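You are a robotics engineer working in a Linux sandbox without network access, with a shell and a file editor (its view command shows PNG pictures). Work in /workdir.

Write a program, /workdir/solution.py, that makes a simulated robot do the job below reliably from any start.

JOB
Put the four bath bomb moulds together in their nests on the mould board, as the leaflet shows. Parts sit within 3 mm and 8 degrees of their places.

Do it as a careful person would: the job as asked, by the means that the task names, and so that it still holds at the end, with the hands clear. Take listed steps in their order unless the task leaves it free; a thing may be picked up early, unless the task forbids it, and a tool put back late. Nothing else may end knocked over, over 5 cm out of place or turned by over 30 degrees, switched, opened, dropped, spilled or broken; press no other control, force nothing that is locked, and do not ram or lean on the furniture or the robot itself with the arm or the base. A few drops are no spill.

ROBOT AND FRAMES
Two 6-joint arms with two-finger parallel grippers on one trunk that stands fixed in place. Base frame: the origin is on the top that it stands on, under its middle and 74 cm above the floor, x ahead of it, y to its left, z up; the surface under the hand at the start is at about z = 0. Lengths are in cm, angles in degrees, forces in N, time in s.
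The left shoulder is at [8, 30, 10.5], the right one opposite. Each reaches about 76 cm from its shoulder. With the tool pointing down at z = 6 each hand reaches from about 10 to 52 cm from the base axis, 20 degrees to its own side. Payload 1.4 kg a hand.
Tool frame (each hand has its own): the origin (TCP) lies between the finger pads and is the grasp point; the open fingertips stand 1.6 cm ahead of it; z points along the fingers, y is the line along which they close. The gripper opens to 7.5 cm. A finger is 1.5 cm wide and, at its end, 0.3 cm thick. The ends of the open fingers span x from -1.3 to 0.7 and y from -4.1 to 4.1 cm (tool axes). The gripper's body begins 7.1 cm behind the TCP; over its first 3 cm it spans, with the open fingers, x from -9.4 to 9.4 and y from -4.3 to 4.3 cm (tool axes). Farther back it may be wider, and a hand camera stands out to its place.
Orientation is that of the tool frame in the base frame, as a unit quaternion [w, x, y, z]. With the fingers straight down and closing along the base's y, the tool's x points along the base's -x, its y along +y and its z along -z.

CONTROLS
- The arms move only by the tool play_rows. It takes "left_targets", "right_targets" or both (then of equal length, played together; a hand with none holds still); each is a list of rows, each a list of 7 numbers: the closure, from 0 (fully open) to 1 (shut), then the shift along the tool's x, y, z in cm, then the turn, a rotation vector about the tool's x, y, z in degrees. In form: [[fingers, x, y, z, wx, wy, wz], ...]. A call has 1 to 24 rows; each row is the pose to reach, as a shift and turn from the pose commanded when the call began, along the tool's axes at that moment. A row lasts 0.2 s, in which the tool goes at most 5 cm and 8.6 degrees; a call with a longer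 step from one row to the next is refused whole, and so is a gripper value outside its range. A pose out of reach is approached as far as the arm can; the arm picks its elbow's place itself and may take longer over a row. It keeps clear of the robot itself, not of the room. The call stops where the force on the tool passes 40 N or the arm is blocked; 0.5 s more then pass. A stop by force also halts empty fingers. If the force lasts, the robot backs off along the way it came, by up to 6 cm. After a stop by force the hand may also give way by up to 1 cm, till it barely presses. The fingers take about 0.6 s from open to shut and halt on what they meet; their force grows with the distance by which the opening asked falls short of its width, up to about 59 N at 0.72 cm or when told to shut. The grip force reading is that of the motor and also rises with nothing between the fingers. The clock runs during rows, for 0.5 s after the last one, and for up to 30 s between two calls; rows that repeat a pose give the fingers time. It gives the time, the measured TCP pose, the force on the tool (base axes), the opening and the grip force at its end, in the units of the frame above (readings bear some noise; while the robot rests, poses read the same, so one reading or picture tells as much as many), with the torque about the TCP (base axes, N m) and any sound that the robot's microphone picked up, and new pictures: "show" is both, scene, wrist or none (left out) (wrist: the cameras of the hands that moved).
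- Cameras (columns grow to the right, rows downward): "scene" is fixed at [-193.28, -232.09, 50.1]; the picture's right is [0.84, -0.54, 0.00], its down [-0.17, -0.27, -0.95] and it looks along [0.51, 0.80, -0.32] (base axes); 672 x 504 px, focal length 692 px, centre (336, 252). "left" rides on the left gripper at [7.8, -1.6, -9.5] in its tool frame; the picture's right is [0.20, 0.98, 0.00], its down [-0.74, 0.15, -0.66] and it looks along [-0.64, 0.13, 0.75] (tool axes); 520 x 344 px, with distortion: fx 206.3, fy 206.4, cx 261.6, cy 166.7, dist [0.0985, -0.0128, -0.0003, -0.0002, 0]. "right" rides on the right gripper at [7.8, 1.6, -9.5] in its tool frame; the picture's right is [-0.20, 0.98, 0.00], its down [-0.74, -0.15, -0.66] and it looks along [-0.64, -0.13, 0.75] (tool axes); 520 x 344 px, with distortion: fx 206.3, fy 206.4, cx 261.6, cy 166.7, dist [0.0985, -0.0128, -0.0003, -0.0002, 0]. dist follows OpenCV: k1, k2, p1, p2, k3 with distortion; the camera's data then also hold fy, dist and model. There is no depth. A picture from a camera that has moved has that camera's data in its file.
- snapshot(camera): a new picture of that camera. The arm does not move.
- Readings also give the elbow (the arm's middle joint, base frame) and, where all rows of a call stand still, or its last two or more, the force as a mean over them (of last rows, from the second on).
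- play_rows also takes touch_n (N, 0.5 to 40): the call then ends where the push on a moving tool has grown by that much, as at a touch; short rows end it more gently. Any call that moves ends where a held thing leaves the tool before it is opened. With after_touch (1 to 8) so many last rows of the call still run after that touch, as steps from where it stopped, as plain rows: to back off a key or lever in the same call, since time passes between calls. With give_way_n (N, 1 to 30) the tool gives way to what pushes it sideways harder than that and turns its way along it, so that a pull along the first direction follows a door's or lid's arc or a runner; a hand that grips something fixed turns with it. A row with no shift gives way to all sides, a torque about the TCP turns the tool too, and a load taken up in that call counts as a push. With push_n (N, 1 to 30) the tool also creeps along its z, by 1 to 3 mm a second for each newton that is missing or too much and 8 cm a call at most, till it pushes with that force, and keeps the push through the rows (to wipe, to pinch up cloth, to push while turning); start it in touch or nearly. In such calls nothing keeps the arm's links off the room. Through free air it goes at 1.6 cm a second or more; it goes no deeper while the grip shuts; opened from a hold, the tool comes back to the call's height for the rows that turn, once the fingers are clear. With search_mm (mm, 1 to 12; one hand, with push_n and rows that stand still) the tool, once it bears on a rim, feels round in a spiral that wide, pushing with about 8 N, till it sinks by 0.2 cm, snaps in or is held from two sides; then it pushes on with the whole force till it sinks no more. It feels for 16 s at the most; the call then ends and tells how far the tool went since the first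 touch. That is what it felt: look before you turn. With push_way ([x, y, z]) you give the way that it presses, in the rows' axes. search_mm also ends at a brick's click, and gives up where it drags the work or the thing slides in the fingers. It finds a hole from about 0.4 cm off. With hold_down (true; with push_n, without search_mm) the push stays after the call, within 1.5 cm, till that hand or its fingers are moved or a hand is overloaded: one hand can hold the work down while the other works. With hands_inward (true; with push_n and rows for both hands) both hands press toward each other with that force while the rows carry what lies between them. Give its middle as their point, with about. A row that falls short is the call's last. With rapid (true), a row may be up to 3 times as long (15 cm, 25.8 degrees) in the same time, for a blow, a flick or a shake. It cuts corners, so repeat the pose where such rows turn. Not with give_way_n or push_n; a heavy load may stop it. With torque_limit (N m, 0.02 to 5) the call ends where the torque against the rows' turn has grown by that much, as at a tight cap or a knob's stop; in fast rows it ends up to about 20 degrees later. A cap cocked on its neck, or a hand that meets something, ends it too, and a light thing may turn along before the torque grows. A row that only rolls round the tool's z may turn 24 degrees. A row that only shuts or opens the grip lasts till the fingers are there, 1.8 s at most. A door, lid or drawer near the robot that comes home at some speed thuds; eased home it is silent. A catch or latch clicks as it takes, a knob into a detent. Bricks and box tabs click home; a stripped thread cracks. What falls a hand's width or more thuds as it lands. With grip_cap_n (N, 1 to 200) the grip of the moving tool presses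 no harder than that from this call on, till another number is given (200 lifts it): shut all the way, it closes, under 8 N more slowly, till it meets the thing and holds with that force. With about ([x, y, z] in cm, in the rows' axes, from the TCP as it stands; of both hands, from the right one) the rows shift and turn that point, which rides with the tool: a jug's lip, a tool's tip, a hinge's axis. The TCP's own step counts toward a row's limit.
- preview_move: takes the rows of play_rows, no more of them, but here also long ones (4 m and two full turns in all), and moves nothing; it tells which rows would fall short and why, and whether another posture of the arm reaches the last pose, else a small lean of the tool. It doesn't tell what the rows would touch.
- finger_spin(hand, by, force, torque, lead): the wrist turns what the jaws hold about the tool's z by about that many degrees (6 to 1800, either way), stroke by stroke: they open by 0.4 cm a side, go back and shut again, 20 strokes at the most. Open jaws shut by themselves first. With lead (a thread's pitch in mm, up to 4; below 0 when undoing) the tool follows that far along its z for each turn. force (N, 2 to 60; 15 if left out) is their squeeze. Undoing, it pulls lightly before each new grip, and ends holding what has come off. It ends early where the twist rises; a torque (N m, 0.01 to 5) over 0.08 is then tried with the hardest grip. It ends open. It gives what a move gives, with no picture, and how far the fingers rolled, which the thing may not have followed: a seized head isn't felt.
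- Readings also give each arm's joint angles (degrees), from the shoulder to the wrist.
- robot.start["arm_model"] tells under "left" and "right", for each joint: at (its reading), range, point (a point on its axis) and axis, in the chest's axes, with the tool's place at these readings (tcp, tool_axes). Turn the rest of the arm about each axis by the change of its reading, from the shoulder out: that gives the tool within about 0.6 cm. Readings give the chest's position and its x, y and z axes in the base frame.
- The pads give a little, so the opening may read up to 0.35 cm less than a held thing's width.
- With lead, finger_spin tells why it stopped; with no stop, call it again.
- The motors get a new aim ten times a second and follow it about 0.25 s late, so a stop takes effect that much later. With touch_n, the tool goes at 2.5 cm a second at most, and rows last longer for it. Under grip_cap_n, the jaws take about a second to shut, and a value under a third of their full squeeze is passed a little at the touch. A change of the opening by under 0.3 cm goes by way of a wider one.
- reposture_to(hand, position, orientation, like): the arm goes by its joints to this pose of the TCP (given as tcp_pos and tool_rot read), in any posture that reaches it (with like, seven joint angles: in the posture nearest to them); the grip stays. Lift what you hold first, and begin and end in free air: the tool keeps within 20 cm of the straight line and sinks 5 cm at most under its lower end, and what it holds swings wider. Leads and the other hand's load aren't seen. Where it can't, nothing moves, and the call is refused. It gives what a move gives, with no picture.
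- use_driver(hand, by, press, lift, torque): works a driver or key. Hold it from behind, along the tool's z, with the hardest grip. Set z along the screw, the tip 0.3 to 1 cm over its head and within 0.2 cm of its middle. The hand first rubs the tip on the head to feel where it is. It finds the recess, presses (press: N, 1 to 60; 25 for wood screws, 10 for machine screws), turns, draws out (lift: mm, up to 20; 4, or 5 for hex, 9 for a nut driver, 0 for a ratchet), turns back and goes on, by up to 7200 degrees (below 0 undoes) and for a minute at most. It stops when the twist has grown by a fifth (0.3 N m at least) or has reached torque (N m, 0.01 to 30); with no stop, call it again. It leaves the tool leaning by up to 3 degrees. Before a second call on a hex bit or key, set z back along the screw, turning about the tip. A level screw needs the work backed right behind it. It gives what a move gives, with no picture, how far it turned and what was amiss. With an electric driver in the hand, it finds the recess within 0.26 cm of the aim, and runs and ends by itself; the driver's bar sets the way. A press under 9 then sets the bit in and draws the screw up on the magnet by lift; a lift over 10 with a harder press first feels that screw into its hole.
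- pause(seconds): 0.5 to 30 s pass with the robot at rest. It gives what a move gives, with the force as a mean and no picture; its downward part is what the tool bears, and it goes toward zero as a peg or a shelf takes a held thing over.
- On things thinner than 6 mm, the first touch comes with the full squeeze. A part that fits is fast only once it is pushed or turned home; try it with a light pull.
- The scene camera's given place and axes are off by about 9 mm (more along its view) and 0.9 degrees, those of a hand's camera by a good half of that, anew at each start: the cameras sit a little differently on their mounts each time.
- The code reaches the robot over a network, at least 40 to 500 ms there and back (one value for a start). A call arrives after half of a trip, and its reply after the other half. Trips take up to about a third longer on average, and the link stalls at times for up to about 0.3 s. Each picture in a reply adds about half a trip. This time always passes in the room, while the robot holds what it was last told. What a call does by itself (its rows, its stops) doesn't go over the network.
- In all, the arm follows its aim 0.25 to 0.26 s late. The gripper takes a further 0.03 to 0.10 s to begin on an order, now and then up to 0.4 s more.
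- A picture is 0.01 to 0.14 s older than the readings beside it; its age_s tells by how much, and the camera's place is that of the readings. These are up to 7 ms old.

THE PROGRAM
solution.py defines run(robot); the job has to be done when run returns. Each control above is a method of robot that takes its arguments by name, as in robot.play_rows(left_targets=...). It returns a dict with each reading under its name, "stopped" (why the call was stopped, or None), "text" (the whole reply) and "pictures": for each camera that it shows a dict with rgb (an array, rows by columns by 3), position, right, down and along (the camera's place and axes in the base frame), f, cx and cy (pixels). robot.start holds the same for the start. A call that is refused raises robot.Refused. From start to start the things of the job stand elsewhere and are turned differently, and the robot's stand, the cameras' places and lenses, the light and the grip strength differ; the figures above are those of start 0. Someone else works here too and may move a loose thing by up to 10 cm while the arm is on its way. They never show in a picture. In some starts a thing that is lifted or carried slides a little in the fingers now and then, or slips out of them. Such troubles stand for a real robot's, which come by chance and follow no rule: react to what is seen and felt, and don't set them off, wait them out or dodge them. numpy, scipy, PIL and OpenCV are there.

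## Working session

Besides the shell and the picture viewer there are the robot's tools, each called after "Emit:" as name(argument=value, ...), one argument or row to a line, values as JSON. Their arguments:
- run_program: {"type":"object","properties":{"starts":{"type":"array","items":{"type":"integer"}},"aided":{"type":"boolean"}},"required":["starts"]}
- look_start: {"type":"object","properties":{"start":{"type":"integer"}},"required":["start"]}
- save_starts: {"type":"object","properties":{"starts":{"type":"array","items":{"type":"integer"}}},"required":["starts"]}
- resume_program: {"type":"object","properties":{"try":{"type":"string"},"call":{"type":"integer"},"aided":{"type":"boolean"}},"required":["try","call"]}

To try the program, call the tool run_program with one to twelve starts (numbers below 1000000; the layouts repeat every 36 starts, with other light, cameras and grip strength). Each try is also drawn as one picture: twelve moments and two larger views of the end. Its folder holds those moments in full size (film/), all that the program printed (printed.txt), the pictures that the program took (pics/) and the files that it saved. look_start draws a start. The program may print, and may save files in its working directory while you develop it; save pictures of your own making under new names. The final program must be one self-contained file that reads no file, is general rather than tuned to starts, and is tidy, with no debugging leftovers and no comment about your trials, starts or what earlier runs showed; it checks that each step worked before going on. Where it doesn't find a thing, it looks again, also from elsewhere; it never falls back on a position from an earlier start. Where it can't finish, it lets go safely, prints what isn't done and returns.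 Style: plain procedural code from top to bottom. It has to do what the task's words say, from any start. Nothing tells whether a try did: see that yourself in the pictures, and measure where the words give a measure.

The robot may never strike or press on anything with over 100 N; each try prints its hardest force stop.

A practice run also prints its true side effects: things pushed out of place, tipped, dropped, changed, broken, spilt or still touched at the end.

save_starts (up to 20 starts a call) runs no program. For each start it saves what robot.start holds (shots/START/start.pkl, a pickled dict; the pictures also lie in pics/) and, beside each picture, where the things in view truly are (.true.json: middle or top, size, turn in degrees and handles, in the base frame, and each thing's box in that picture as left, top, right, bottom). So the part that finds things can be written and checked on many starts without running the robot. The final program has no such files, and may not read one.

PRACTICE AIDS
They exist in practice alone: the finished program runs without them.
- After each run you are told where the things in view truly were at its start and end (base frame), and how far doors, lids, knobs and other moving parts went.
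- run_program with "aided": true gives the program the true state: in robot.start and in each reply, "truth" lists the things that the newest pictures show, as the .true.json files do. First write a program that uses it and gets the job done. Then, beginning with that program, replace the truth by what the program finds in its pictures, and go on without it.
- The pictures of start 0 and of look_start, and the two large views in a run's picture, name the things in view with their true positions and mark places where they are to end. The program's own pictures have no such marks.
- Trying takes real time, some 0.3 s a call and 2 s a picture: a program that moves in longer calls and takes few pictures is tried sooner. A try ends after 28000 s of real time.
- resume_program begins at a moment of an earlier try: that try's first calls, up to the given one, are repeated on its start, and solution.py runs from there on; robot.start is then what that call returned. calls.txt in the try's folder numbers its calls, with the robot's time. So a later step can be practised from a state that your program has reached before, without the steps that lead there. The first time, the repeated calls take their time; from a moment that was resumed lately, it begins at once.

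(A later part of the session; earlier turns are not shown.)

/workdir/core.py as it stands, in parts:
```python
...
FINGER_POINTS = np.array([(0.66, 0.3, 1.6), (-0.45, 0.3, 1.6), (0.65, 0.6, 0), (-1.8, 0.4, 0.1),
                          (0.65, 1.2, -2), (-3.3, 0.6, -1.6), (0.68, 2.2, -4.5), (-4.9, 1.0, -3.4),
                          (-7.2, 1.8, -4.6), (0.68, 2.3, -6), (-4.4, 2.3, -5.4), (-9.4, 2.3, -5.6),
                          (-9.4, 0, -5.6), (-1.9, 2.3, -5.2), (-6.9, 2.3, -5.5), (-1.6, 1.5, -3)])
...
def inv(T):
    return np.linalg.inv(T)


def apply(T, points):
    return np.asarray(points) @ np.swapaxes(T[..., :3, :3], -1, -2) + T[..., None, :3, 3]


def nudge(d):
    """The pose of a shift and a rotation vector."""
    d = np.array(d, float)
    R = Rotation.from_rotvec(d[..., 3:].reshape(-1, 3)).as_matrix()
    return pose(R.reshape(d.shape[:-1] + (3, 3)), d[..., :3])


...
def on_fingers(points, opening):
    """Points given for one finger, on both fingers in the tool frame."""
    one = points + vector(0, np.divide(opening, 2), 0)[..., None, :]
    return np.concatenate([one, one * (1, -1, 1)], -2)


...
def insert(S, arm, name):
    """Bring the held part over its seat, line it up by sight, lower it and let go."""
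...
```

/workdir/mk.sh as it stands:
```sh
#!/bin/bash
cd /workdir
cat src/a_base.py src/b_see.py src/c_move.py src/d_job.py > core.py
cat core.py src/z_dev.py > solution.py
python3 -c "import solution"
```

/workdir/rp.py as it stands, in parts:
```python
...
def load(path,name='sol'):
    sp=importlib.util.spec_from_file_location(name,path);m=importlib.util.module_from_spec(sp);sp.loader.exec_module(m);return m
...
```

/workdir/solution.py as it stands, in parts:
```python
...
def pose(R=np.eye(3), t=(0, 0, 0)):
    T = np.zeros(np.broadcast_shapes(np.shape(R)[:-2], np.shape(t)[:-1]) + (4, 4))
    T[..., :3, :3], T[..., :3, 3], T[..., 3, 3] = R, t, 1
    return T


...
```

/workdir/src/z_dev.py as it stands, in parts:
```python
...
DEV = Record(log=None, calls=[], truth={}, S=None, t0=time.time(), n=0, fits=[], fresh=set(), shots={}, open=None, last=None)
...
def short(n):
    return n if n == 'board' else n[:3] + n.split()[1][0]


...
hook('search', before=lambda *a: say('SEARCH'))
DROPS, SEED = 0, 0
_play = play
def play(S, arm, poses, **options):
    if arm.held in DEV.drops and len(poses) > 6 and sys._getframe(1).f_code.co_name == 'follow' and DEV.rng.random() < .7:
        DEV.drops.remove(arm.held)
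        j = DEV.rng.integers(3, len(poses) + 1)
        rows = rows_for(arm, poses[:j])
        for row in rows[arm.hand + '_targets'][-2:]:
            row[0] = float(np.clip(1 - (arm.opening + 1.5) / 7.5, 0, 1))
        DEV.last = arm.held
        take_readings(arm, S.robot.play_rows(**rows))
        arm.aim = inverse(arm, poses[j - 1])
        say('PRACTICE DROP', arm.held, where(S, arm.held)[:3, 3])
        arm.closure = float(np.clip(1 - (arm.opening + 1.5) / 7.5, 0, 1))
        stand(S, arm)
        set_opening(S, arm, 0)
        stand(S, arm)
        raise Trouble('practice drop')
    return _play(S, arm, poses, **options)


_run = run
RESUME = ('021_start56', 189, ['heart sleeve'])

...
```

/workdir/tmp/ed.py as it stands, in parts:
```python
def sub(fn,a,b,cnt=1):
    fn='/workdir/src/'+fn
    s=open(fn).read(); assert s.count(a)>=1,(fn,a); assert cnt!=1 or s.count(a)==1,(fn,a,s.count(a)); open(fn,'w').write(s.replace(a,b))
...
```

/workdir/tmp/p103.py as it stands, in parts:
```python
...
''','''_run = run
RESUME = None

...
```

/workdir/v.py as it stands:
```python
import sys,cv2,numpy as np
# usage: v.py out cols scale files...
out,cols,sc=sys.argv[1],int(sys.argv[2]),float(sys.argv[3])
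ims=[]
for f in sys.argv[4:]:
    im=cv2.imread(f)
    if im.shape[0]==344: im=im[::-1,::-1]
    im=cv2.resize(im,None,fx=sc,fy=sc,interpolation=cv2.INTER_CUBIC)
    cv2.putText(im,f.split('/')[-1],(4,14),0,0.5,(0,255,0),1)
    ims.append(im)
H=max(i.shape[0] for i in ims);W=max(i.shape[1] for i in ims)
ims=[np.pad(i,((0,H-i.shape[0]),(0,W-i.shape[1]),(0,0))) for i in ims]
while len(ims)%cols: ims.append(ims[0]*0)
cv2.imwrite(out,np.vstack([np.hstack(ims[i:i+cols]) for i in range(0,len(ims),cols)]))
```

```bash
cd /workdir/tmp; cat > p60.py <<'EOF'
from ed import *
sub('z_dev.py', "RESUME = ('021_start56', 189, ['heart sleeve'])", "RESUME = None")
sub('z_dev.py', """    if arm.held in DEV.drops and len(poses) > 6 and sys._getframe(1).f_code.co_name == 'follow' and DEV.rng.random() < .7:
        DEV.drops.remove(arm.held)
        j = DEV.rng.integers(3, len(poses) + 1)
""", """    stack = [f.name for f in traceback.extract_stack() if f.name != 'g']
    late = stack[-4:-1] == ['insert', 'carry', 'creep'] and len(poses) > 2
    if arm.held in DEV.drops and (late if LATE else len(poses) > 6 and stack[-2] == 'follow' and DEV.rng.random() < .7):
        DEV.drops.remove(arm.held)
        j = DEV.rng.integers(2 if late else 3, len(poses) + 1)
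        if late:
            poses = pose(t=np.r_[DEV.rng.normal(0, .25, 2), 0]) @ poses
""")
sub('z_dev.py', "DROPS, SEED = 0, 0", "DROPS, SEED, LATE = 4, 0, True")
EOF
python3 p60.py; cd ..; ./mk.sh; grep -n "DROPS\|RESUME" solution.py; cat tmp/ed.py; cat chk.py; cat lg.sh
```

```text
2363:DROPS, SEED, LATE = 4, 0, True
2391:RESUME = None
2428:    DEV.rng = np.random.default_rng(1 if RESUME else SEED + int(robot.start['pictures']['left']['rgb'].sum()))
2429:    DEV.log, DEV.drops = open('log.txt', 'w'), list(DEV.rng.permutation(ORDER)[:DROPS])
2432:        if RESUME:
2433:            resume(robot, *RESUME)

def sub(fn,a,b,cnt=1):
    fn='/workdir/src/'+fn
    s=open(fn).read(); assert s.count(a)>=1,(fn,a); assert cnt!=1 or s.count(a)==1,(fn,a,s.count(a)); open(fn,'w').write(s.replace(a,b))
def func(fn,name,new):
    import re
    fn='/workdir/src/'+fn
    s=open(fn).read(); m=re.search(r'^def %s\(.*?(?=^\S|\Z)(?<!\A)'%name,s,re.S|re.M)
    i=s.index('def %s('%name) if s.startswith('def %s('%name) else s.index('\ndef %s('%name)+1
    m=re.compile(r'\n\n\n(?=\S)|\n*\Z').search(s,i)
    open(fn,'w').write(s[:i]+new.strip('\n')+(s[m.start():] if new.strip() else s[m.end():]))
# chk.py runs/NNN_startS ... : true end offsets and weak spots of an aided run
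import sys,pickle,re,numpy as np,core as m
np.set_printoptions(precision=2,suppress=True,linewidth=200)
for F in sys.argv[1:]:
    D=pickle.load(open(F+'/calls.pkl','rb')); T={}; first={}; fmax=(0,0)
    for i,(n,k,r) in enumerate(D['calls']):
        if isinstance(r,str): continue
        for t in r.get('truth') or []: T[t['name']]=t; first.setdefault(t['name'],t)
        for h in m.HANDS:
            if h+'_targets' in k and h+'_contact_force' in r: fmax=max(fmax,(round(float(m.length(np.array(r[h+'_contact_force']))),1),i+1))
    out=[]
    if 'mould board' in T:
        b=T['mould board']; B=m.flat(*b['centre'][:2],0,m.rad(b['yaw']))
        for n in m.ORDER:
            t=T[n.replace(' ',' mould ')]; W=m.flat(*t['centre'][:2],t['foot_top_z'][0],m.rad(t['yaw']))
            if 'star' in n: W=W@m.flat(0,-.08 if 'sleeve' in n else -.15,0)
            R=m.inv(B@m.seat_of(n)[0])@W
            out.append('%s %.2f/%.1f/%.0f%s'%(n[:3]+n.split()[1][0],m.length(R[:2,3]),R[2,3],np.degrees(m.turned_by(n,R)),'' if not t.get('tilt') else ' T%d'%t['tilt']))
    print(F,'Fmax',fmax,'|',' '.join(out))
    for n,t in T.items():
        if (' mould ' not in n) and 'hose' not in n and (m.length(np.subtract(t['centre'],first[n]['centre']))>.15): print('   moved',n,first[n]['centre'],t['centre'])
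    L=open(F+'/log.txt').read().split('\n'); q=lambda l:re.sub(r'([ [-])0\.',r'\1.',re.sub(' +',' ',l))[:190]
    for l in L:
        if re.search('PRACTICE|TROUBLE|MOVED|STOPPED|STANCE|RELEASE|NOT SEATED|SEARCH|IN SEAT|NONE|REFUSED|TEXT',l): print('  ',q(l))
        elif 'PLAN' in l and (float(re.search(r'cost (\S+)',l)[1])>3 or 'slack 0 ' not in l): print('  ',q(l))
        elif re.search(r'load |find_parts \[\(',l) and (s:=re.findall(r'\d+/(\d+)',l)) and int(s[-1])<68: print('   LOW',q(l))
    print('   guard',sum('GUARD' in l for l in L),'pushes',sum(l.endswith('push') for l in L))
#!/bin/bash
# lg.sh run from to [pattern]
grep -v "find_board\|find_parts \[\]" /workdir/runs/$1*/log.txt | awk -F'[][]' -v a=${2:-0} -v b=${3:-99999} '$2>=a && $2<=b' | grep -E "${4:-.}" | sed 's/  */ /g; s/\([ [-]\)0\./\1./g' | cut -c1-${W:-170}
```

Emit:
run_program(
  starts=[66,69,70,73],
  aided=true,
)

```text
start 66: the program ran to its end; ended at 852 s after 445 calls; force stops 0; side effects: none; picture: runs/026_start66/film.png
truly, at the start (base frame, cm): mould board middle [33.4, -4.0, 0.9], turned -90.0 degrees; heart mould base middle [16.7, 18.8, 0.7], turned 103.0 degrees; heart mould sleeve middle [25.5, -32.3, 2.6], turned -103.0 degrees; heart mould plunger middle [37.4, -19.5, 3.1], turned 110.0 degrees; star mould base middle [52.1, -35.2, 0.7], turned -137.0 degrees; star mould sleeve middle [38.4, 21.3, 2.6], turned 173.0 degrees; star mould plunger middle [26.8, 14.1, 3.1], turned 55.0 degrees; round mould cup middle [51.0, 26.6, 2.2], turned -168.0 degrees; round mould plunger middle [14.8, -7.8, 2.7], turned 112.0 degrees; hexagon mould cup middle [31.0, -43.4, 2.2], turned 84.0 degrees; hexagon mould plunger middle [12.5, 9.0, 2.7], turned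 25.0 degrees; red hose plug middle [37.2, 41.0, 4.5], turned -90.0 degrees; plunger pan middle [32.4, -27.5, 0.6], turned -90.0 degrees; sleeve pan middle [32.4, 19.5, 0.6], turned -90.0 degrees; blue hose plug middle [37.2, 46.5, 4.5], turned -90.0 degrees; blue hose plug middle [37.2, 54.5, 4.5], turned -90.0 degrees
truly, at the end (base frame, cm): mould board middle [33.4, -4.0, 0.9], turned -90.0 degrees; heart mould sleeve middle [37.7, 0.3, 3.4], turned -91.0 degrees; heart mould plunger middle [37.7, 0.3, 5.3], turned -90.0 degrees; star mould sleeve middle [37.7, -8.3, 3.4], turned 126.0 degrees; star mould plunger middle [37.7, -8.1, 5.3], turned 54.0 degrees; round mould cup middle [29.3, 0.3, 3.4], turned 160.0 degrees; round mould plunger middle [29.4, 0.3, 5.3], turned 144.0 degrees; hexagon mould cup middle [29.4, -8.4, 3.4], turned 150.0 degrees; hexagon mould plunger middle [29.4, -8.4, 5.3], turned -30.0 degrees; red air hose middle [24.1, 50.0, 1.1]; blue air hose middle [27.6, 50.5, 1.5]; blue hose plug middle [37.2, 46.5, 4.5], turned -90.0 degrees; blue hose plug middle [37.2, 54.5, 4.5], turned -90.0 degrees; red hose plug middle [37.2, 59.0, 4.5], turned -90.0 degrees; yellow air hose middle [26.4, 67.5, 1.4]; yellow hose plug middle [37.2, 63.5, 4.5], turned -90.0 degrees
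star base: practice drop
hexagon cup: practice drop
round cup: practice drop
heart plunger: practice drop
All four moulds are put together.
[203] MOVED round mould cup [51.0, 26.6, 2.2] -168.0 -> [55.0, 22.0, 2.2] -173.0 0
[403] MOVED sleeve pan [33.0, 19.2, 0.6] -90.0 -> [33.5, 19.3, 0.6] -91.0 0
done 10 calls 445 real 1195 cpu 107

start 69: the program ran to its end; ended at 813 s after 454 calls; force stops 0; side effects: none; picture: runs/026_start69/film.png
truly, at the start (base frame, cm): mould board middle [33.4, 11.0, 0.9], turned -90.0 degrees; heart mould base middle [35.8, 28.1, 1.1], turned 69.0 degrees; heart mould sleeve middle [18.4, 11.2, 2.2], turned -151.0 degrees; heart mould plunger middle [10.8, -10.4, 2.7], turned -11.0 degrees; star mould base middle [41.7, -27.5, 0.7], turned 103.0 degrees; star mould sleeve middle [39.1, 37.5, 2.6], turned 6.0 degrees; star mould plunger middle [14.4, 2.3, 2.7], turned 179.0 degrees; round mould cup middle [28.4, 50.7, 2.2], turned -174.0 degrees; round mould plunger middle [26.8, -5.7, 3.1], turned -90.0 degrees; hexagon mould cup middle [15.9, -20.4, 2.2], turned 90.0 degrees; sleeve pan middle [32.4, 34.5, 0.6], turned -90.0 degrees; plunger pan middle [32.4, -12.5, 0.6], turned -90.0 degrees; mould leaflet middle [52.9, 11.0, 13.3], turned -90.0 degrees; red hose plug middle [37.2, 56.0, 4.5], turned -90.0 degrees; blue hose plug middle [37.2, 61.5, 4.5], turned -90.0 degrees; blue air hose middle [27.6, 65.5, 1.5]
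truly, at the end (base frame, cm): mould board middle [33.4, 11.0, 0.9], turned -90.0 degrees; heart mould sleeve middle [37.6, 15.3, 3.4], turned -90.0 degrees; heart mould plunger middle [37.6, 15.3, 5.3], turned -91.0 degrees; star mould sleeve middle [37.7, 6.8, 3.4], turned -17.0 degrees; star mould plunger middle [37.7, 6.5, 5.3], turned -161.0 degrees; round mould cup middle [29.4, 15.3, 3.4], turned 96.0 degrees; round mould plunger middle [29.4, 15.3, 5.3], turned -85.0 degrees; hexagon mould cup middle [29.5, 6.7, 3.4], turned 150.0 degrees; hexagon mould plunger middle [29.5, 6.7, 5.3], turned 30.0 degrees; red hose plug middle [37.2, 56.0, 4.5], turned -90.0 degrees; red air hose middle [24.1, 65.0, 1.1]; blue air hose middle [27.6, 65.5, 1.5]; sleeve pan middle [32.4, 34.5, 0.6], turned -90.0 degrees; blue hose plug middle [37.2, 61.5, 4.5], turned -90.0 degrees; blue hose plug middle [37.2, 69.5, 4.5], turned -90.0 degrees; yellow air hose middle [26.4, 82.5, 1.4]
heart base: practice drop
star sleeve: practice drop
heart sleeve: lost sight of the heart sleeve
round plunger: practice drop
star plunger: practice drop
All four moulds are put together.
[146] MOVED heart mould sleeve [18.4, 11.2, 2.2] -151.0 -> [11.7, 14.9, 2.2] -142.0 0
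done 10 calls 454 real 1132 cpu 111

start 70: the program ran to its end; ended at 1046 s after 633 calls; force stops 0; side effects: none; picture: runs/026_start70/film.png
truly, at the start (base frame, cm): mould board middle [32.5, -39.7, 0.9], turned -91.0 degrees; heart mould sleeve middle [10.9, -49.2, 2.2], turned -139.0 degrees; heart mould plunger middle [20.0, -79.5, 2.7], turned -123.0 degrees; star mould base middle [15.0, -67.3, 0.7], turned 158.0 degrees; star mould sleeve middle [30.0, -8.8, 2.6], turned 33.0 degrees; round mould cup middle [31.4, -20.2, 2.6], turned -146.0 degrees; round mould plunger middle [34.4, -61.5, 3.1], turned -7.0 degrees; hexagon mould cup middle [36.2, -81.9, 2.2], turned -149.0 degrees; hexagon mould plunger middle [16.4, -7.6, 2.7], turned 138.0 degrees; yellow hose plug middle [37.2, 28.5, 4.5], turned -90.0 degrees; bath bomb press middle [47.1, 28.0, 14.4], turned -90.0 degrees; red hose plug middle [37.2, 24.0, 4.5], turned -90.0 degrees; yellow hose plug middle [37.2, 36.5, 4.5], turned -90.0 degrees; blue hose plug middle [37.2, 19.5, 4.5], turned -90.0 degrees; black hose plug middle [37.2, 41.5, 4.5], turned -90.0 degrees; mould leaflet middle [52.9, -39.0, 13.3], turned -90.0 degrees
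truly, at the end (base frame, cm): mould board middle [32.5, -39.7, 0.9], turned -91.0 degrees; heart mould base middle [36.8, -35.5, 1.9], turned -89.0 degrees; heart mould sleeve middle [36.8, -35.4, 3.4], turned -89.0 degrees; heart mould plunger middle [36.8, -35.4, 5.3], turned -89.0 degrees; star mould base middle [36.7, -44.1, 1.9], turned 126.0 degrees; star mould sleeve middle [36.7, -44.1, 3.4], turned 126.0 degrees; star mould plunger middle [36.9, -44.1, 5.3], turned -90.0 degrees; round mould cup middle [28.5, -35.3, 3.4], turned 154.0 degrees; round mould plunger middle [28.5, -35.4, 5.3], turned 28.0 degrees; hexagon mould cup middle [28.4, -43.9, 3.4], turned -151.0 degrees; hexagon mould plunger middle [28.5, -44.0, 5.3], turned 29.0 degrees; plunger pan middle [32.4, -62.5, 0.6], turned -90.0 degrees; mould leaflet middle [52.9, -39.0, 13.3], turned -90.0 degrees; bath bomb press middle [47.1, 28.0, 14.4], turned -90.0 degrees; red air hose middle [24.1, 15.0, 1.1]; blue air hose middle [27.6, 15.5, 1.5]
heart base: practice drop
heart sleeve: practice drop
heart sleeve: the heart sleeve does not show in the fingers
heart sleeve: the heart sleeve does not show in the fingers
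heart sleeve: the place for the heart sleeve is taken
heart sleeve: the place for the heart sleeve is taken
heart sleeve: the place for the heart sleeve is taken
hexagon cup: practice drop
round plunger: practice drop
star plunger: lost sight of the star sleeve
star sleeve: lost sight of the star base
All four moulds are put together.
[81] MOVED heart mould base [17.2, -37.6, 0.7] -97.0 -> [12.2, -35.0, 0.7] -107.0 0
[119] MOVED heart mould base [12.2, -35.0, 0.7] -107.0 -> [11.6, -35.2, 0.8] -108.0 2
[235] MOVED star mould base [36.9, -44.0, 1.9] -91.0 -> [36.8, -43.6, 2.9] -85.0 28
[235] MOVED star mould sleeve [36.8, -43.9, 3.
done 10 calls 633 real 1506 cpu 140

start 73: the program ran to its end; ended at 2461 s after 990 calls; force stops 0; side effects: none; picture: runs/026_start73/film.png
truly, at the start (base frame, cm): mould board middle [27.6, -28.4, 0.9], turned -92.0 degrees; heart mould base middle [53.6, -4.0, 0.7], turned 120.0 degrees; heart mould sleeve middle [14.9, -50.7, 2.2], turned 13.0 degrees; heart mould plunger middle [49.1, -58.3, 2.7], turned -25.0 degrees; star mould base middle [25.0, -68.2, 0.7], turned 145.0 degrees; star mould sleeve middle [29.5, 10.3, 2.2], turned -150.0 degrees; star mould plunger middle [9.5, -2.0, 2.7], turned 109.0 degrees; round mould cup middle [29.6, -11.7, 2.6], turned -123.0 degrees; round mould plunger middle [31.5, -44.7, 3.1], turned -136.0 degrees; hexagon mould cup middle [29.3, -53.0, 2.6], turned 150.0 degrees; hexagon mould plunger middle [39.0, -6.1, 3.1], turned -89.0 degrees; blue hose plug middle [37.2, 29.5, 4.5], turned -90.0 degrees; red hose plug middle [37.2, 34.0, 4.5], turned -90.0 degrees; blue air hose middle [27.6, 25.5, 1.5]; blue hose plug middle [37.2, 21.5, 4.5], turned -90.0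 degrees; yellow hose plug middle [37.2, 38.5, 4.5], turned -90.0 degrees
truly, at the end (base frame, cm): mould board middle [24.3, -26.1, 1.4], turned -122.0 degrees; heart mould sleeve middle [30.1, -24.9, 4.3], turned -121.0 degrees; heart mould plunger middle [28.8, -24.9, 7.0], turned -108.0 degrees; star mould sleeve middle [25.5, -32.2, 3.6], turned 94.0 degrees; star mould plunger middle [25.6, -32.5, 5.5], turned -122.0 degrees; round mould cup middle [23.1, -20.5, 4.3], turned -155.0 degrees; round mould plunger middle [23.0, -20.7, 6.2], turned -108.0 degrees; hexagon mould cup middle [18.6, -27.9, 3.7], turned 178.0 degrees; hexagon mould plunger middle [18.5, -28.0, 5.5], turned -122.0 degrees; yellow air hose middle [26.4, 42.5, 1.4]; yellow hose plug middle [37.2, 46.5, 4.5], turned -90.0 degrees; plunger pan middle [32.4, -52.5, 0.6], turned -90.0 degrees; black hose plug middle [37.2, 51.5, 4.5], turned -90.0 degrees; black hose plug middle [37.2, 60.5, 4.5], turned -90.0 degrees; red hose plug middle [37.2, 34.0, 4.5], turned -90.0 degrees; red air hose middle [24.1, 25.0, 1.1]
star base: practice drop
heart base: lost sight of the heart base
heart base: lost sight of the board
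heart base: lost sight of the board
heart base: lost sight of the board
heart base: lost sight of the board
star sleeve: lost sight of the star base
star sleeve: practice drop
heart sleeve: practice drop
heart plunger: practice drop
heart plunger: lost sight of the heart plunger
heart plunger: the heart plunger is not to be seen
heart plunger: the heart plunger is not to be seen
heart plunger: the heart plunger is not to be seen
heart plunger: the heart plunger is not to be seen
Not in place: heart plunger.
[116] MOVED mould board [27.6, -28.4, 0.9] -92.0 -> [27.1, -28.6, 3.6] -92.0 2
[116] MOVED star mould base [31.4, -33.1, 1.9] -165.0 -> [30.9, -33.3, 4.6] -165.0 2
[118] MOVED mould board [27.1, -28.6, 3.6] -92.0 -> [26.3, -29.0, 8.2] -92.0 3
[118] MOVED star mould base [30.9, -33.3, 4.6] -165.0 -> 
done 9 calls 990 real 3124 cpu 320
```

```bash
cd /workdir; export OMP_NUM_THREADS=1 OPENBLAS_NUM_THREADS=1; python3 chk.py runs/026_start73 | cut -c1-200 | head -90
```

```text
runs/026_start73 Fmax (5.9, 229) | stab 0.21/0.0/-36 T176 heab 0.13/0.7/-179 T176 stas 0.18/0.0/0 T4 heas 0.23/0.7/1 T4 hexc 0.26/0.0/-0 T4 rouc 0.20/0.6/-0 T4 hexp 0.38/0.1/0 T4 roup 0.43/0.7/0 T4 st
   moved mould board [27.6, -28.4, 0.9] [24.3, -26.1, 1.4]
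   [64] PRACTICE DROP star base [ 30.46 -33.03 4.02]
   [67] TROUBLE Trouble('practice drop') 7 ['assemble', 'advance', 'insert', 'carry', 'creep', 'play']
   [73] IN SEAT star base s8 stab 68/100
   [76] PLAN heart base right cost 7.92 slack 0 polar [ 28.77 52.97 2.4 -41.78 28.04 . ] theta 28 direct False
   [85] RELEASE 1.5613957548476525 (array([28. , -.51, .1 ]), 0, array([52.13, 36.53, 2.31, 27.2 , 27.11, -.69]))
   [116] MOVED mould board [27.6, -28.4, .9] -92.0 -> [27.1, -28.6, 3.6] -92.0 2
   [116] MOVED star mould base [31.4, -33.1, 1.9] -165.0 -> [30.9, -33.3, 4.6] -165.0 2
   [117] obs NONE err [-.04 .04 -.31 .18] rel [ .07 -.34 -.01 .12 -.82] s1 board 177/5 heab 82/36 stab 65/21 | s3 board 192/6 heab 82/35 stab 64/23
   [117] TROUBLE Lost('heart base') 3 ['assemble', 'advance', 'see_part']
   [118] MOVED mould board [27.1, -28.6, 3.6] -92.0 -> [26.3, -29.0, 8.2] -92.0 3
   [118] MOVED star mould base [30.9, -33.3, 4.6] -165.0 -> [30.1, -33.7, 9.2] -165.0 3
   [119] MOVED mould board [26.3, -29.0, 8.2] -92.0 -> [24.4, -26.1, 1.4] -122.0 4
   [119] MOVED star mould base [30.1, -33.7, 9.2] -165.0 -> [18.5, -27.8, 2.2] -168.0 176
   [129] STANCE True 4 4 17 82/320 t3 81/320 t3 81/318 t2 ('table', array([ 27.8 , -26.38, 3.09]), array([-.02, -.05, 1. ]), 3) truth {'centre': [28.5, -26.4, 3.0], 'yaw': -180.0, 'tilt': 176}
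   [143] TROUBLE Lost('board') 5 ['assemble', 'advance', 'insert', 'hover', 'see_work']
   [144] SEARCH
   [158] TROUBLE Lost('board') 5 ['assemble', 'advance', 'insert', 'hover', 'see_work']
   [159] SEARCH
   [191] TROUBLE Lost('board') 5 ['assemble', 'advance', 'insert', 'hover', 'see_work']
   [192] SEARCH
   [224] RELEASE 1.2823789620522086 (array([28. , -.51, .1 ]), 0, array([ 54.31, 36.65, 2.3 , -33.41, 14.91, .16]))
   [246] TROUBLE Lost('board') 5 ['assemble', 'advance', 'insert', 'hover', 'see_work']
   [247] SEARCH
   [288] MOVED star mould base [18.6, -27.8, 2.7] -168.0 -> [18.5, -27.8, 2.2] -168.0 176
   [304] TROUBLE Lost('star base') 5 ['assemble', 'advance', 'insert', 'hover', 'check_holder']
   [305] RELEASE .19376567840461523 (array([ 19. , -66.51, .1 ]), 0, array([-70.2 , 37.75, 3.9 , -7.55, 28.53, -.4 ]))
   [323] STANCE True 4 4 17 86/274 t2 85/274 t2 84/274 t2 ('table', array([ 17.81, -28.02, 1.99]), array([-.01, -.05, 1. ]), 3) truth {'centre': [18.5, -27.8, 2.2], 'yaw': -168.0, 'tilt': 176}
   [332] PLAN star base right cost 2.93 slack .3 polar [ 8.43 12.07 3.55 -51.26 5.36 2.51] theta 7 direct True
   [374] PRACTICE DROP star sleeve [ 25.08 -32.53 4.98]
   [377] TROUBLE Trouble('practice drop') 7 ['assemble', 'advance', 'insert', 'carry', 'creep', 'play']
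   [390] STANCE True 4 4 17 87/498 t19 86/499 t19 86/500 t19 ('board', array([ 25.29, -32.88, 4.1 ]), array([ .1 , -.31, .95]), 19) truth {'centre': [25.9, -32.8, 4.3], 'yaw': 92.0, 'tilt': 20}
   [390] NOT SEATED star sleeve rel [-.12 .02 .76 18.92 -1.22]
   [434] PRACTICE DROP heart sleeve [ 29.94 -25.12 4.02]
   [437] TROUBLE Trouble('practice drop') 7 ['assemble', 'advance', 'insert', 'carry', 'creep', 'play']
   [443] IN SEAT heart sleeve s0 heab 48/97 | s1 heas 70/98
   [616] PRACTICE DROP heart plunger [ 30.05 -25.57 8.3 ]
   [619] TROUBLE Trouble('practice drop') 7 ['assemble', 'advance', 'insert', 'carry', 'creep', 'play']
   [629] STANCE False 4 3 17 48/481 t67 44/482 t69 33/468 t29 False truth {'centre': [28.8, -24.9, 7.0], 'yaw': -108.0, 'tilt': 65}
   [629] SEARCH
   [668] STANCE True 3 3 0 68/323 t64 52/314 t66 52/312 t64 ('board', array([ 28.47, -25.17, 7.02]), array([-.86, .26, .43]), 64) truth {'centre': [28.8, -24.9, 7.0], 'yaw': -108.0, 'tilt': 65}
   [668] NOT SEATED heart plunger rel [ -.2 1.16 3.09 64.54 123.84]
   [671] TROUBLE Lost('heart plunger') 4 ['assemble', 'advance', 'pick', 'see_part']
   [680] STANCE False 4 4 17 34/504 t27 31/517 t34 31/529 t37 False truth {'centre': [28.8, -24.9, 7.0], 'yaw': -108.0, 'tilt': 65}
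   [680] SEARCH
   [743] TROUBLE Impasse('the heart plunger is not to be seen') 3 ['assemble', 'advance', 'search_part']
   [743] SEARCH
   [755] STANCE False 4 4 17 31/462 t40 29/468 t28 28/477 t36 False truth {'centre': [28.8, -24.9, 7.0], 'yaw': -108.0, 'tilt': 65}
   [755] SEARCH
   [820] TROUBLE Impasse('the heart plunger is not to be seen') 3 ['assemble', 'advance', 'search_part']
   [820] SEARCH
   [823] NOT SEATED round plunger rel [ .15 -.22 .4 1.56 -. ]
   [833] STANCE False 4 3 17 33/511 t38 29/465 t37 29/478 t29 False truth {'centre': [28.8, -24.9, 7.0], 'yaw': -108.0, 'tilt': 65}
   [833] SEARCH
   [902] TROUBLE Impasse('the heart plunger is not to be seen') 3 ['assemble', 'advance', 'search_part']
   [902] SEARCH
   [905] NOT SEATED round plunger rel [ .13 -.19 .38 1.84 -.01]
   [915] STANCE False 4 4 17 32/464 t41 29/472 t28 30/509 t37 False truth {'centre': [28.8, -24.9, 7.0], 'yaw': -108.0, 'tilt': 65}
   [915] SEARCH
   [984] TROUBLE Impasse('the heart plunger is not to be seen') 3 ['assemble', 'advance', 'search_part']
   [984] SEARCH
   [987] NOT SEATED round plunger rel [ .11 -.19 .39 1.92 -.01]
   guard 5 pushes 22
```

```bash
cd /workdir; W=200 ./lg.sh 026_start73 75 135; cat tmp/v.py
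```

```text
[76] PLAN heart base right cost 7.92 slack 0 polar [ 28.77 52.97 2.4 -41.78 28.04 . ] theta 28 direct False
[77] find_parts [('heab', array([53.1 , -4.11, .08]), 'err [-.5 -.11 .08 -1.53]')] s0 heab 89/89 | s1 heab 89/88
[79] obs err [-.51 -.12 .08 -1.48] s0 heab 89/95
[85] load heart base w 4.06 s0 heab 61/96 | s0 heab 60/96
[85] RELEASE 1.5613957548476525 (array([28. , -.51, .1 ]), 0, array([52.13, 36.53, 2.31, 27.2 , 27.11, -.69]))
[88] load heart base w 4.06 s0 heab 61/86 | s0 heab 59/89
[89] carry h .01 miss [-.03 -.1 -.09] F [.5, .7, .4] 
[91] carry h -.52 miss [.11 .38 .58] F [.1, -.4, 3.3] push
[96] PLAN heart base right cost .59 slack 0 polar [ 53.83 36.09 2.31 -72.84 14. . ] theta 14 direct True
[97] find_parts [('heab', array([28.4 , -.31, .16]), 'err [-.3 -.11 -.24 -.79]')] s1 heab 82/82 | s6 heab 72/79
[97] find_parts ['hexp'] 
[100] obs err [-.15 -.2 -.2 -.35] s2 heab 82/79
[105] load heart base w 4.06 s2 heab 51/94 | s5 heab 51/86
[107] obs err [.01 .03 .07 . ] rel [-.03 -.04 4.47 .32 . ] s4 board 197/97 stab 64/71 heab 51/76
[108] carry h 1.84 miss [-.06 .07 .14] F [-.1, .3, .2] 
[109] obs err [-.07 .02 .11 .58] rel [-.01 -.05 1.81 .47 .58] s7 board 182/96 stab 64/90 heab 51/96
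[110] carry h .86 miss [-.02 .04 .06] F [1.3, -.2, 1.1] 
[111] obs err [ .02 -.06 .05 1.13] rel [-.02 -.04 .85 .37 .13] s3 board 170/95 stab 64/81 heab 51/100
[112] carry h .06 miss [.01 .02 .11] F [.3, .0, 2.9] push
[113] obs err [ .03 -.04 .06 1.17] rel [-.01 -.01 .06 .24 .17] s1 board 159/95 stab 64/95 heab 52/96
[116] MOVED mould board [27.6, -28.4, .9] -92.0 -> [27.1, -28.6, 3.6] -92.0 2
[116] MOVED star mould base [31.4, -33.1, 1.9] -165.0 -> [30.9, -33.3, 4.6] -165.0 2
[117] obs NONE err [-.04 .04 -.31 .18] rel [ .07 -.34 -.01 .12 -.82] s1 board 177/5 heab 82/36 stab 65/21 | s3 board 192/6 heab 82/35 stab 64/23
[117] TROUBLE Lost('heart base') 3 ['assemble', 'advance', 'see_part']
[118] MOVED mould board [27.1, -28.6, 3.6] -92.0 -> [26.3, -29.0, 8.2] -92.0 3
[118] MOVED star mould base [30.9, -33.3, 4.6] -165.0 -> [30.1, -33.7, 9.2] -165.0 3
[119] MOVED mould board [26.3, -29.0, 8.2] -92.0 -> [24.4, -26.1, 1.4] -122.0 4
[119] MOVED star mould base [30.1, -33.7, 9.2] -165.0 -> [18.5, -27.8, 2.2] -168.0 176
[121] stray [ 27.82 -26.03 2.99] reach 21 area 15 whole 1.00
[124] stray [ 27.79 -26.13 2.99] reach 23 area 14 whole 1.00
[127] stray [ 27.7 -25.76 2.99] reach 28 area 16 whole 1.00
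[129] stray [ 27.73 -26.01 2.99] reach 24 area 13 whole 1.00
[129] STANCE True 4 4 17 82/320 t3 81/320 t3 81/318 t2 ('table', array([ 27.8 , -26.38, 3.09]), array([-.02, -.05, 1. ]), 3) truth {'centre': [28.5, -26.4, 3.0], 'yaw': -180.0, 'tilt': 176}
[132] PLAN heart base right cost .67 slack 0 polar [ 9.44 21.27 4.69 39.24 17. 1.15] theta 14 direct True
[135] obs err [ -.61 .01 .2 178.92] s2 heab 76/76
# v.py run name box scale calls...
import sys; sys.path.insert(0,'/workdir')
import core as m, rp, numpy as np, glob, cv2
F=glob.glob('/workdir/runs/'+sys.argv[1]+'*')[0]; n=sys.argv[2]; box=int(sys.argv[3]); sc=int(sys.argv[4]); D=rp.run_of(F); ims=[]
a=sys.argv[5:]
ks=[k for k in sorted(D['shots']) if int(a[0].split('-')[0])<=k<=int(a[0].split('-')[1])] if '-' in a[0] else list(map(int,a))
for k in ks[:12]:
    S,v=rp.shot(m,F,k,'after'); im=rp.overlay(m,S,v,[n],sc,box if n in S.things else None,n).copy()
    cv2.putText(im,str(k),(5,20),0,.7,(255,0,0),2); ims.append(im)
rp.sheet(ims,min(len(ims),3))
```

```bash
cd /workdir; export OMP_NUM_THREADS=1 OPENBLAS_NUM_THREADS=1; python3 - <<'EOF'
import pickle,numpy as np,core as m
np.set_printoptions(precision=2,suppress=True,linewidth=200)
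D=pickle.load(open('runs/026_start73/calls.pkl','rb'))
for i in range(110,120):
    n,k,r=D['calls'][i]
    print(i+1,n,{a:(np.array(b)[-1] if 'targets' in a else b) for a,b in k.items()},r['right_tcp_pos'],r['right_grip_width'],r['right_grasp_force'],r['right_contact_force'])
    for t in r.get('truth') or []:
        if 'base' in t['name'] or 'board' in t['name']: print('    ',t['name'],t['centre'],t['yaw'],t.get('tilt'))
EOF
rm -f tmp/m.png; python3 tmp/v.py 026_start73 'heart base' 130 2 111 113 117
```

```text
111 play_rows {'right_targets': array([ 1., -0.,  0.,  0., -0., -0., -0.]), 'show': 'wrist'} [32.19, -24.69, 3.98] 4.06 45.8 [-0.1, 0.9, 0.2]
     mould board [27.6, -28.4, 0.9] -92.0 0
     heart mould base [32.0, -24.2, 2.7] -93.0 1
     star mould base [31.4, -33.1, 1.9] -165.0 0
112 play_rows {'right_targets': array([ 1.  ,  0.24, -0.01,  0.83,  0.25, -0.15, -0.02])} [32.22, -24.7, 3.2] 4.06 46.3 [0.3, 0.0, 2.9]
     mould board [27.6, -28.4, 0.9] -92.0 0
     heart mould base [32.0, -24.2, 1.9] -93.0 0
     star mould base [31.4, -33.1, 1.9] -165.0 0
113 play_rows {'right_targets': array([ 1., -0.,  0.,  0., -0., -0., -0.]), 'show': 'wrist'} [32.22, -24.7, 3.2] 4.06 45.0 [0.4, 0.2, 2.0]
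     mould board [27.6, -28.4, 0.9] -92.0 0
     heart mould base [32.0, -24.2, 1.9] -93.0 0
     star mould base [31.4, -33.1, 1.9] -165.0 0
114 play_rows {'right_targets': array([ 0.29, -0.  ,  0.  ,  0.  , -0.  , -0.  , -0.  ]), 'grip_cap_n': 45} [32.24, -24.71, 3.25] 4.51 0.1 [-0.3, 1.2, 0.1]
     mould board [27.6, -28.4, 0.9] -92.0 0
     heart mould base [32.0, -24.2, 1.9] -93.0 0
     star mould base [31.4, -33.1, 1.9] -165.0 0
115 play_rows {'right_targets': array([ 0.29, -0.  ,  0.  ,  0.  , -0.  ,  0.  , -0.  ])} [32.24, -24.71, 3.24] 4.51 0.0 [-1.3, 1.3, 1.5]
     mould board [27.6, -28.4, 0.9] -92.0 0
     heart mould base [32.0, -24.2, 1.9] -93.0 0
     star mould base [31.4, -33.1, 1.9] -165.0 0
116 play_rows {'right_targets': array([ 0.29, -0.77, -0.16, -3.91,  0.11, -1.  , -0.42])} [31.75, -24.97, 6.17] 4.51 0.0 [0.8, -0.4, -4.4]
     mould board [27.1, -28.6, 3.6] -92.0 2
     heart mould base [31.5, -24.5, 4.8] -93.0 2
     star mould base [30.9, -33.3, 4.6] -165.0 2
117 play_rows {'right_targets': array([ 0.29,  0.  ,  0.  , -0.  , -0.  ,  0.  ,  0.  ]), 'show': 'wrist'} [31.76, -24.97, 6.17] 4.51 0.1 [-0.2, 0.4, -3.8]
     mould board [27.1, -28.6, 3.6] -92.0 2
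     heart mould base [31.5, -24.5, 4.8] -93.0 2
     star mould base [30.9, -33.3, 4.6] -165.0 2
118 play_rows {'right_targets': array([ 0.29, -0.51, -0.03, -4.84, -0.3 , -0.16,  0.04])} [31.03, -25.37, 10.94] 4.51 0.1 [0.1, 0.2, -3.8]
     mould board [26.3, -29.0, 8.2] -92.0 3
     heart mould base [30.7, -24.8, 9.6] -93.0 3
     star mould base [30.1, -33.7, 9.2] -165.0 3
119 play_rows {'right_targets': array([ 0.29,  5.6 , -0.83, -3.48, 16.61,  8.55, 86.25])} [26.74, -30.14, 13.4] 5.35 0.0 [0.1, 0.2, -0.2]
     mould board [24.4, -26.1, 1.4] -122.0 4
     heart mould base [28.5, -26.4, 3.0] -180.0 176
     star mould base [18.5, -27.8, 2.2] -168.0 176
120 play_rows {'right_targets': array([ 0.,  0.,  0.,  0., -0., -0., -0.]), 'grip_cap_n': 45} [26.75, -30.13, 13.4] 7.46 0.1 [0.1, -0.6, -0.1]
     mould board [24.4, -26.1, 1.4] -122.0 4
     heart mould base [28.5, -26.4, 3.0] -180.0 176
     star mould base [18.5, -27.8, 2.2] -168.0 176
```

View /workdir/tmp/m.png

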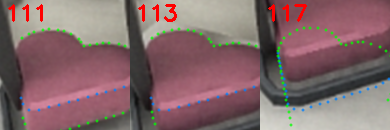

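```bash
cd /workdir; export OMP_NUM_THREADS=1 OPENBLAS_NUM_THREADS=1; cat > tmp/op.py <<'EOF'
import sys; sys.path.insert(0,'/workdir')
import pickle,glob,numpy as np,core as m
np.set_printoptions(precision=2,suppress=True,linewidth=200)
out=[];short=[];allopen=[]
for F in sorted(glob.glob('/workdir/runs/0[12]*/calls.pkl')):
    try: D=pickle.load(open(F,'rb'))
    except Exception as e: continue
    if 'shots' not in D: continue
    C=D['calls']
    for i,(n,k,r) in enumerate(C):
        if n=='play_rows' and 'grip_cap_n' in k and not isinstance(r,str):
            h='left' if 'left_targets' in k else 'right'
            want=7.5*(1-k[h+'_targets'][0][0])
            if want>0:
                allopen.append(r[h+'_grip_width']-want)
                if abs(r[h+'_grip_width']-want)>.15: short.append((F.split('/')[3],i+1,round(want,2),r[h+'_grip_width'],C[i+1][2].get(h+'_grip_width') if not isinstance(C[i+1][2],str) else None))
            s=D['shots'].get(i)
            if s and s['by']=='see_work' and want>0:
                d=s['after']
                for name,t in d['things'].items():
                    if 'base' in name and (t['on']==h or s['before']['things'][name]['on']==h):
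                        b=s['before']; sl=42+6*list(m.SHAPES).index(name)
                        T=b['things'][name]['T']@m.nudge(b['state'][sl:sl+6])
                        tips=m.apply(m.inv(T),m.on_fingers(m.FINGER_POINTS[:2],4.0))[:,2]
                        out.append((round(tips[:2].min(),2),round(tips[2:].min(),2),name,F.split('/')[3],i+1,round(r[h+'_grip_width']-want,2)))
out.sort(key=lambda o:min(o[:2]))
for o in out[:14]: print(o)
print(len(out),np.percentile([min(o[:2]) for o in out],[5,25,50,75,95]))
print(len(allopen),np.percentile(allopen,[0,1,5,50,95,99,100]))
for s in short[:40]: print(s)
EOF
python3 tmp/op.py
```

```text
(np.float64(0.02), np.float64(0.07), 'heart base', '026_start73', 114, -0.85)
(np.float64(0.1), np.float64(0.18), 'heart base', '020_start51', 90, 0.02)
(np.float64(0.17), np.float64(0.11), 'heart base', '016_start17', 99, -0.01)
(np.float64(0.11), np.float64(0.18), 'heart base', '018_start42', 120, 0.0)
(np.float64(0.17), np.float64(0.22), 'heart base', '019_start68', 97, -0.01)
(np.float64(0.25), np.float64(0.18), 'star base', '020_start67', 70, 0.0)
(np.float64(0.19), np.float64(0.19), 'heart base', '012_start20', 99, 0.0)
(np.float64(0.19), np.float64(0.32), 'heart base', '018_start49', 127, 0.0)
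(np.float64(0.23), np.float64(0.25), 'heart base', '017_start8', 91, 0.0)
(np.float64(0.45), np.float64(0.25), 'heart base', '015_start2', 137, 0.0)
(np.float64(0.25), np.float64(0.25), 'heart base', '019_start63', 124, 0.0)
(np.float64(0.29), np.float64(0.25), 'star base', '019_start68', 74, -0.01)
(np.float64(0.26), np.float64(0.26), 'heart base', '019_start65', 100, 0.0)
(np.float64(0.26), np.float64(0.27), 'heart base', '020_start67', 96, -0.01)
83 [0.17 0.33 0.42 0.51 0.6 ]
1065 [-0.85 -0.05 -0.04  0.    0.04  0.12  0.49]
('016_start17', 141, 7.5, 7.26, 7.26)
('017_start25', 182, 7.33, 7.5, 7.5)
('017_start8', 137, 7.23, 7.46, 7.46)
('018_start49', 87, 6.49, 6.7, 6.51)
('019_start46', 148, 7.23, 7.03, 7.03)
('021_start57', 215, 7.33, 7.49, 7.49)
('021_start59', 292, 7.33, 7.17, 7.17)
('021_start60', 182, 7.33, 7.5, 7.5)
('021_start64', 188, 6.49, 6.98, 6.48)
('025_start56', 38, 6.6, 7.0, 6.6)
('025_start56', 69, 7.23, 7.06, 7.06)
('026_start70', 134, 6.49, 6.86, 6.53)
('026_start73', 114, 5.36, 4.51, 4.51)
('026_start73', 444, 7.33, 7.49, 7.49)
```

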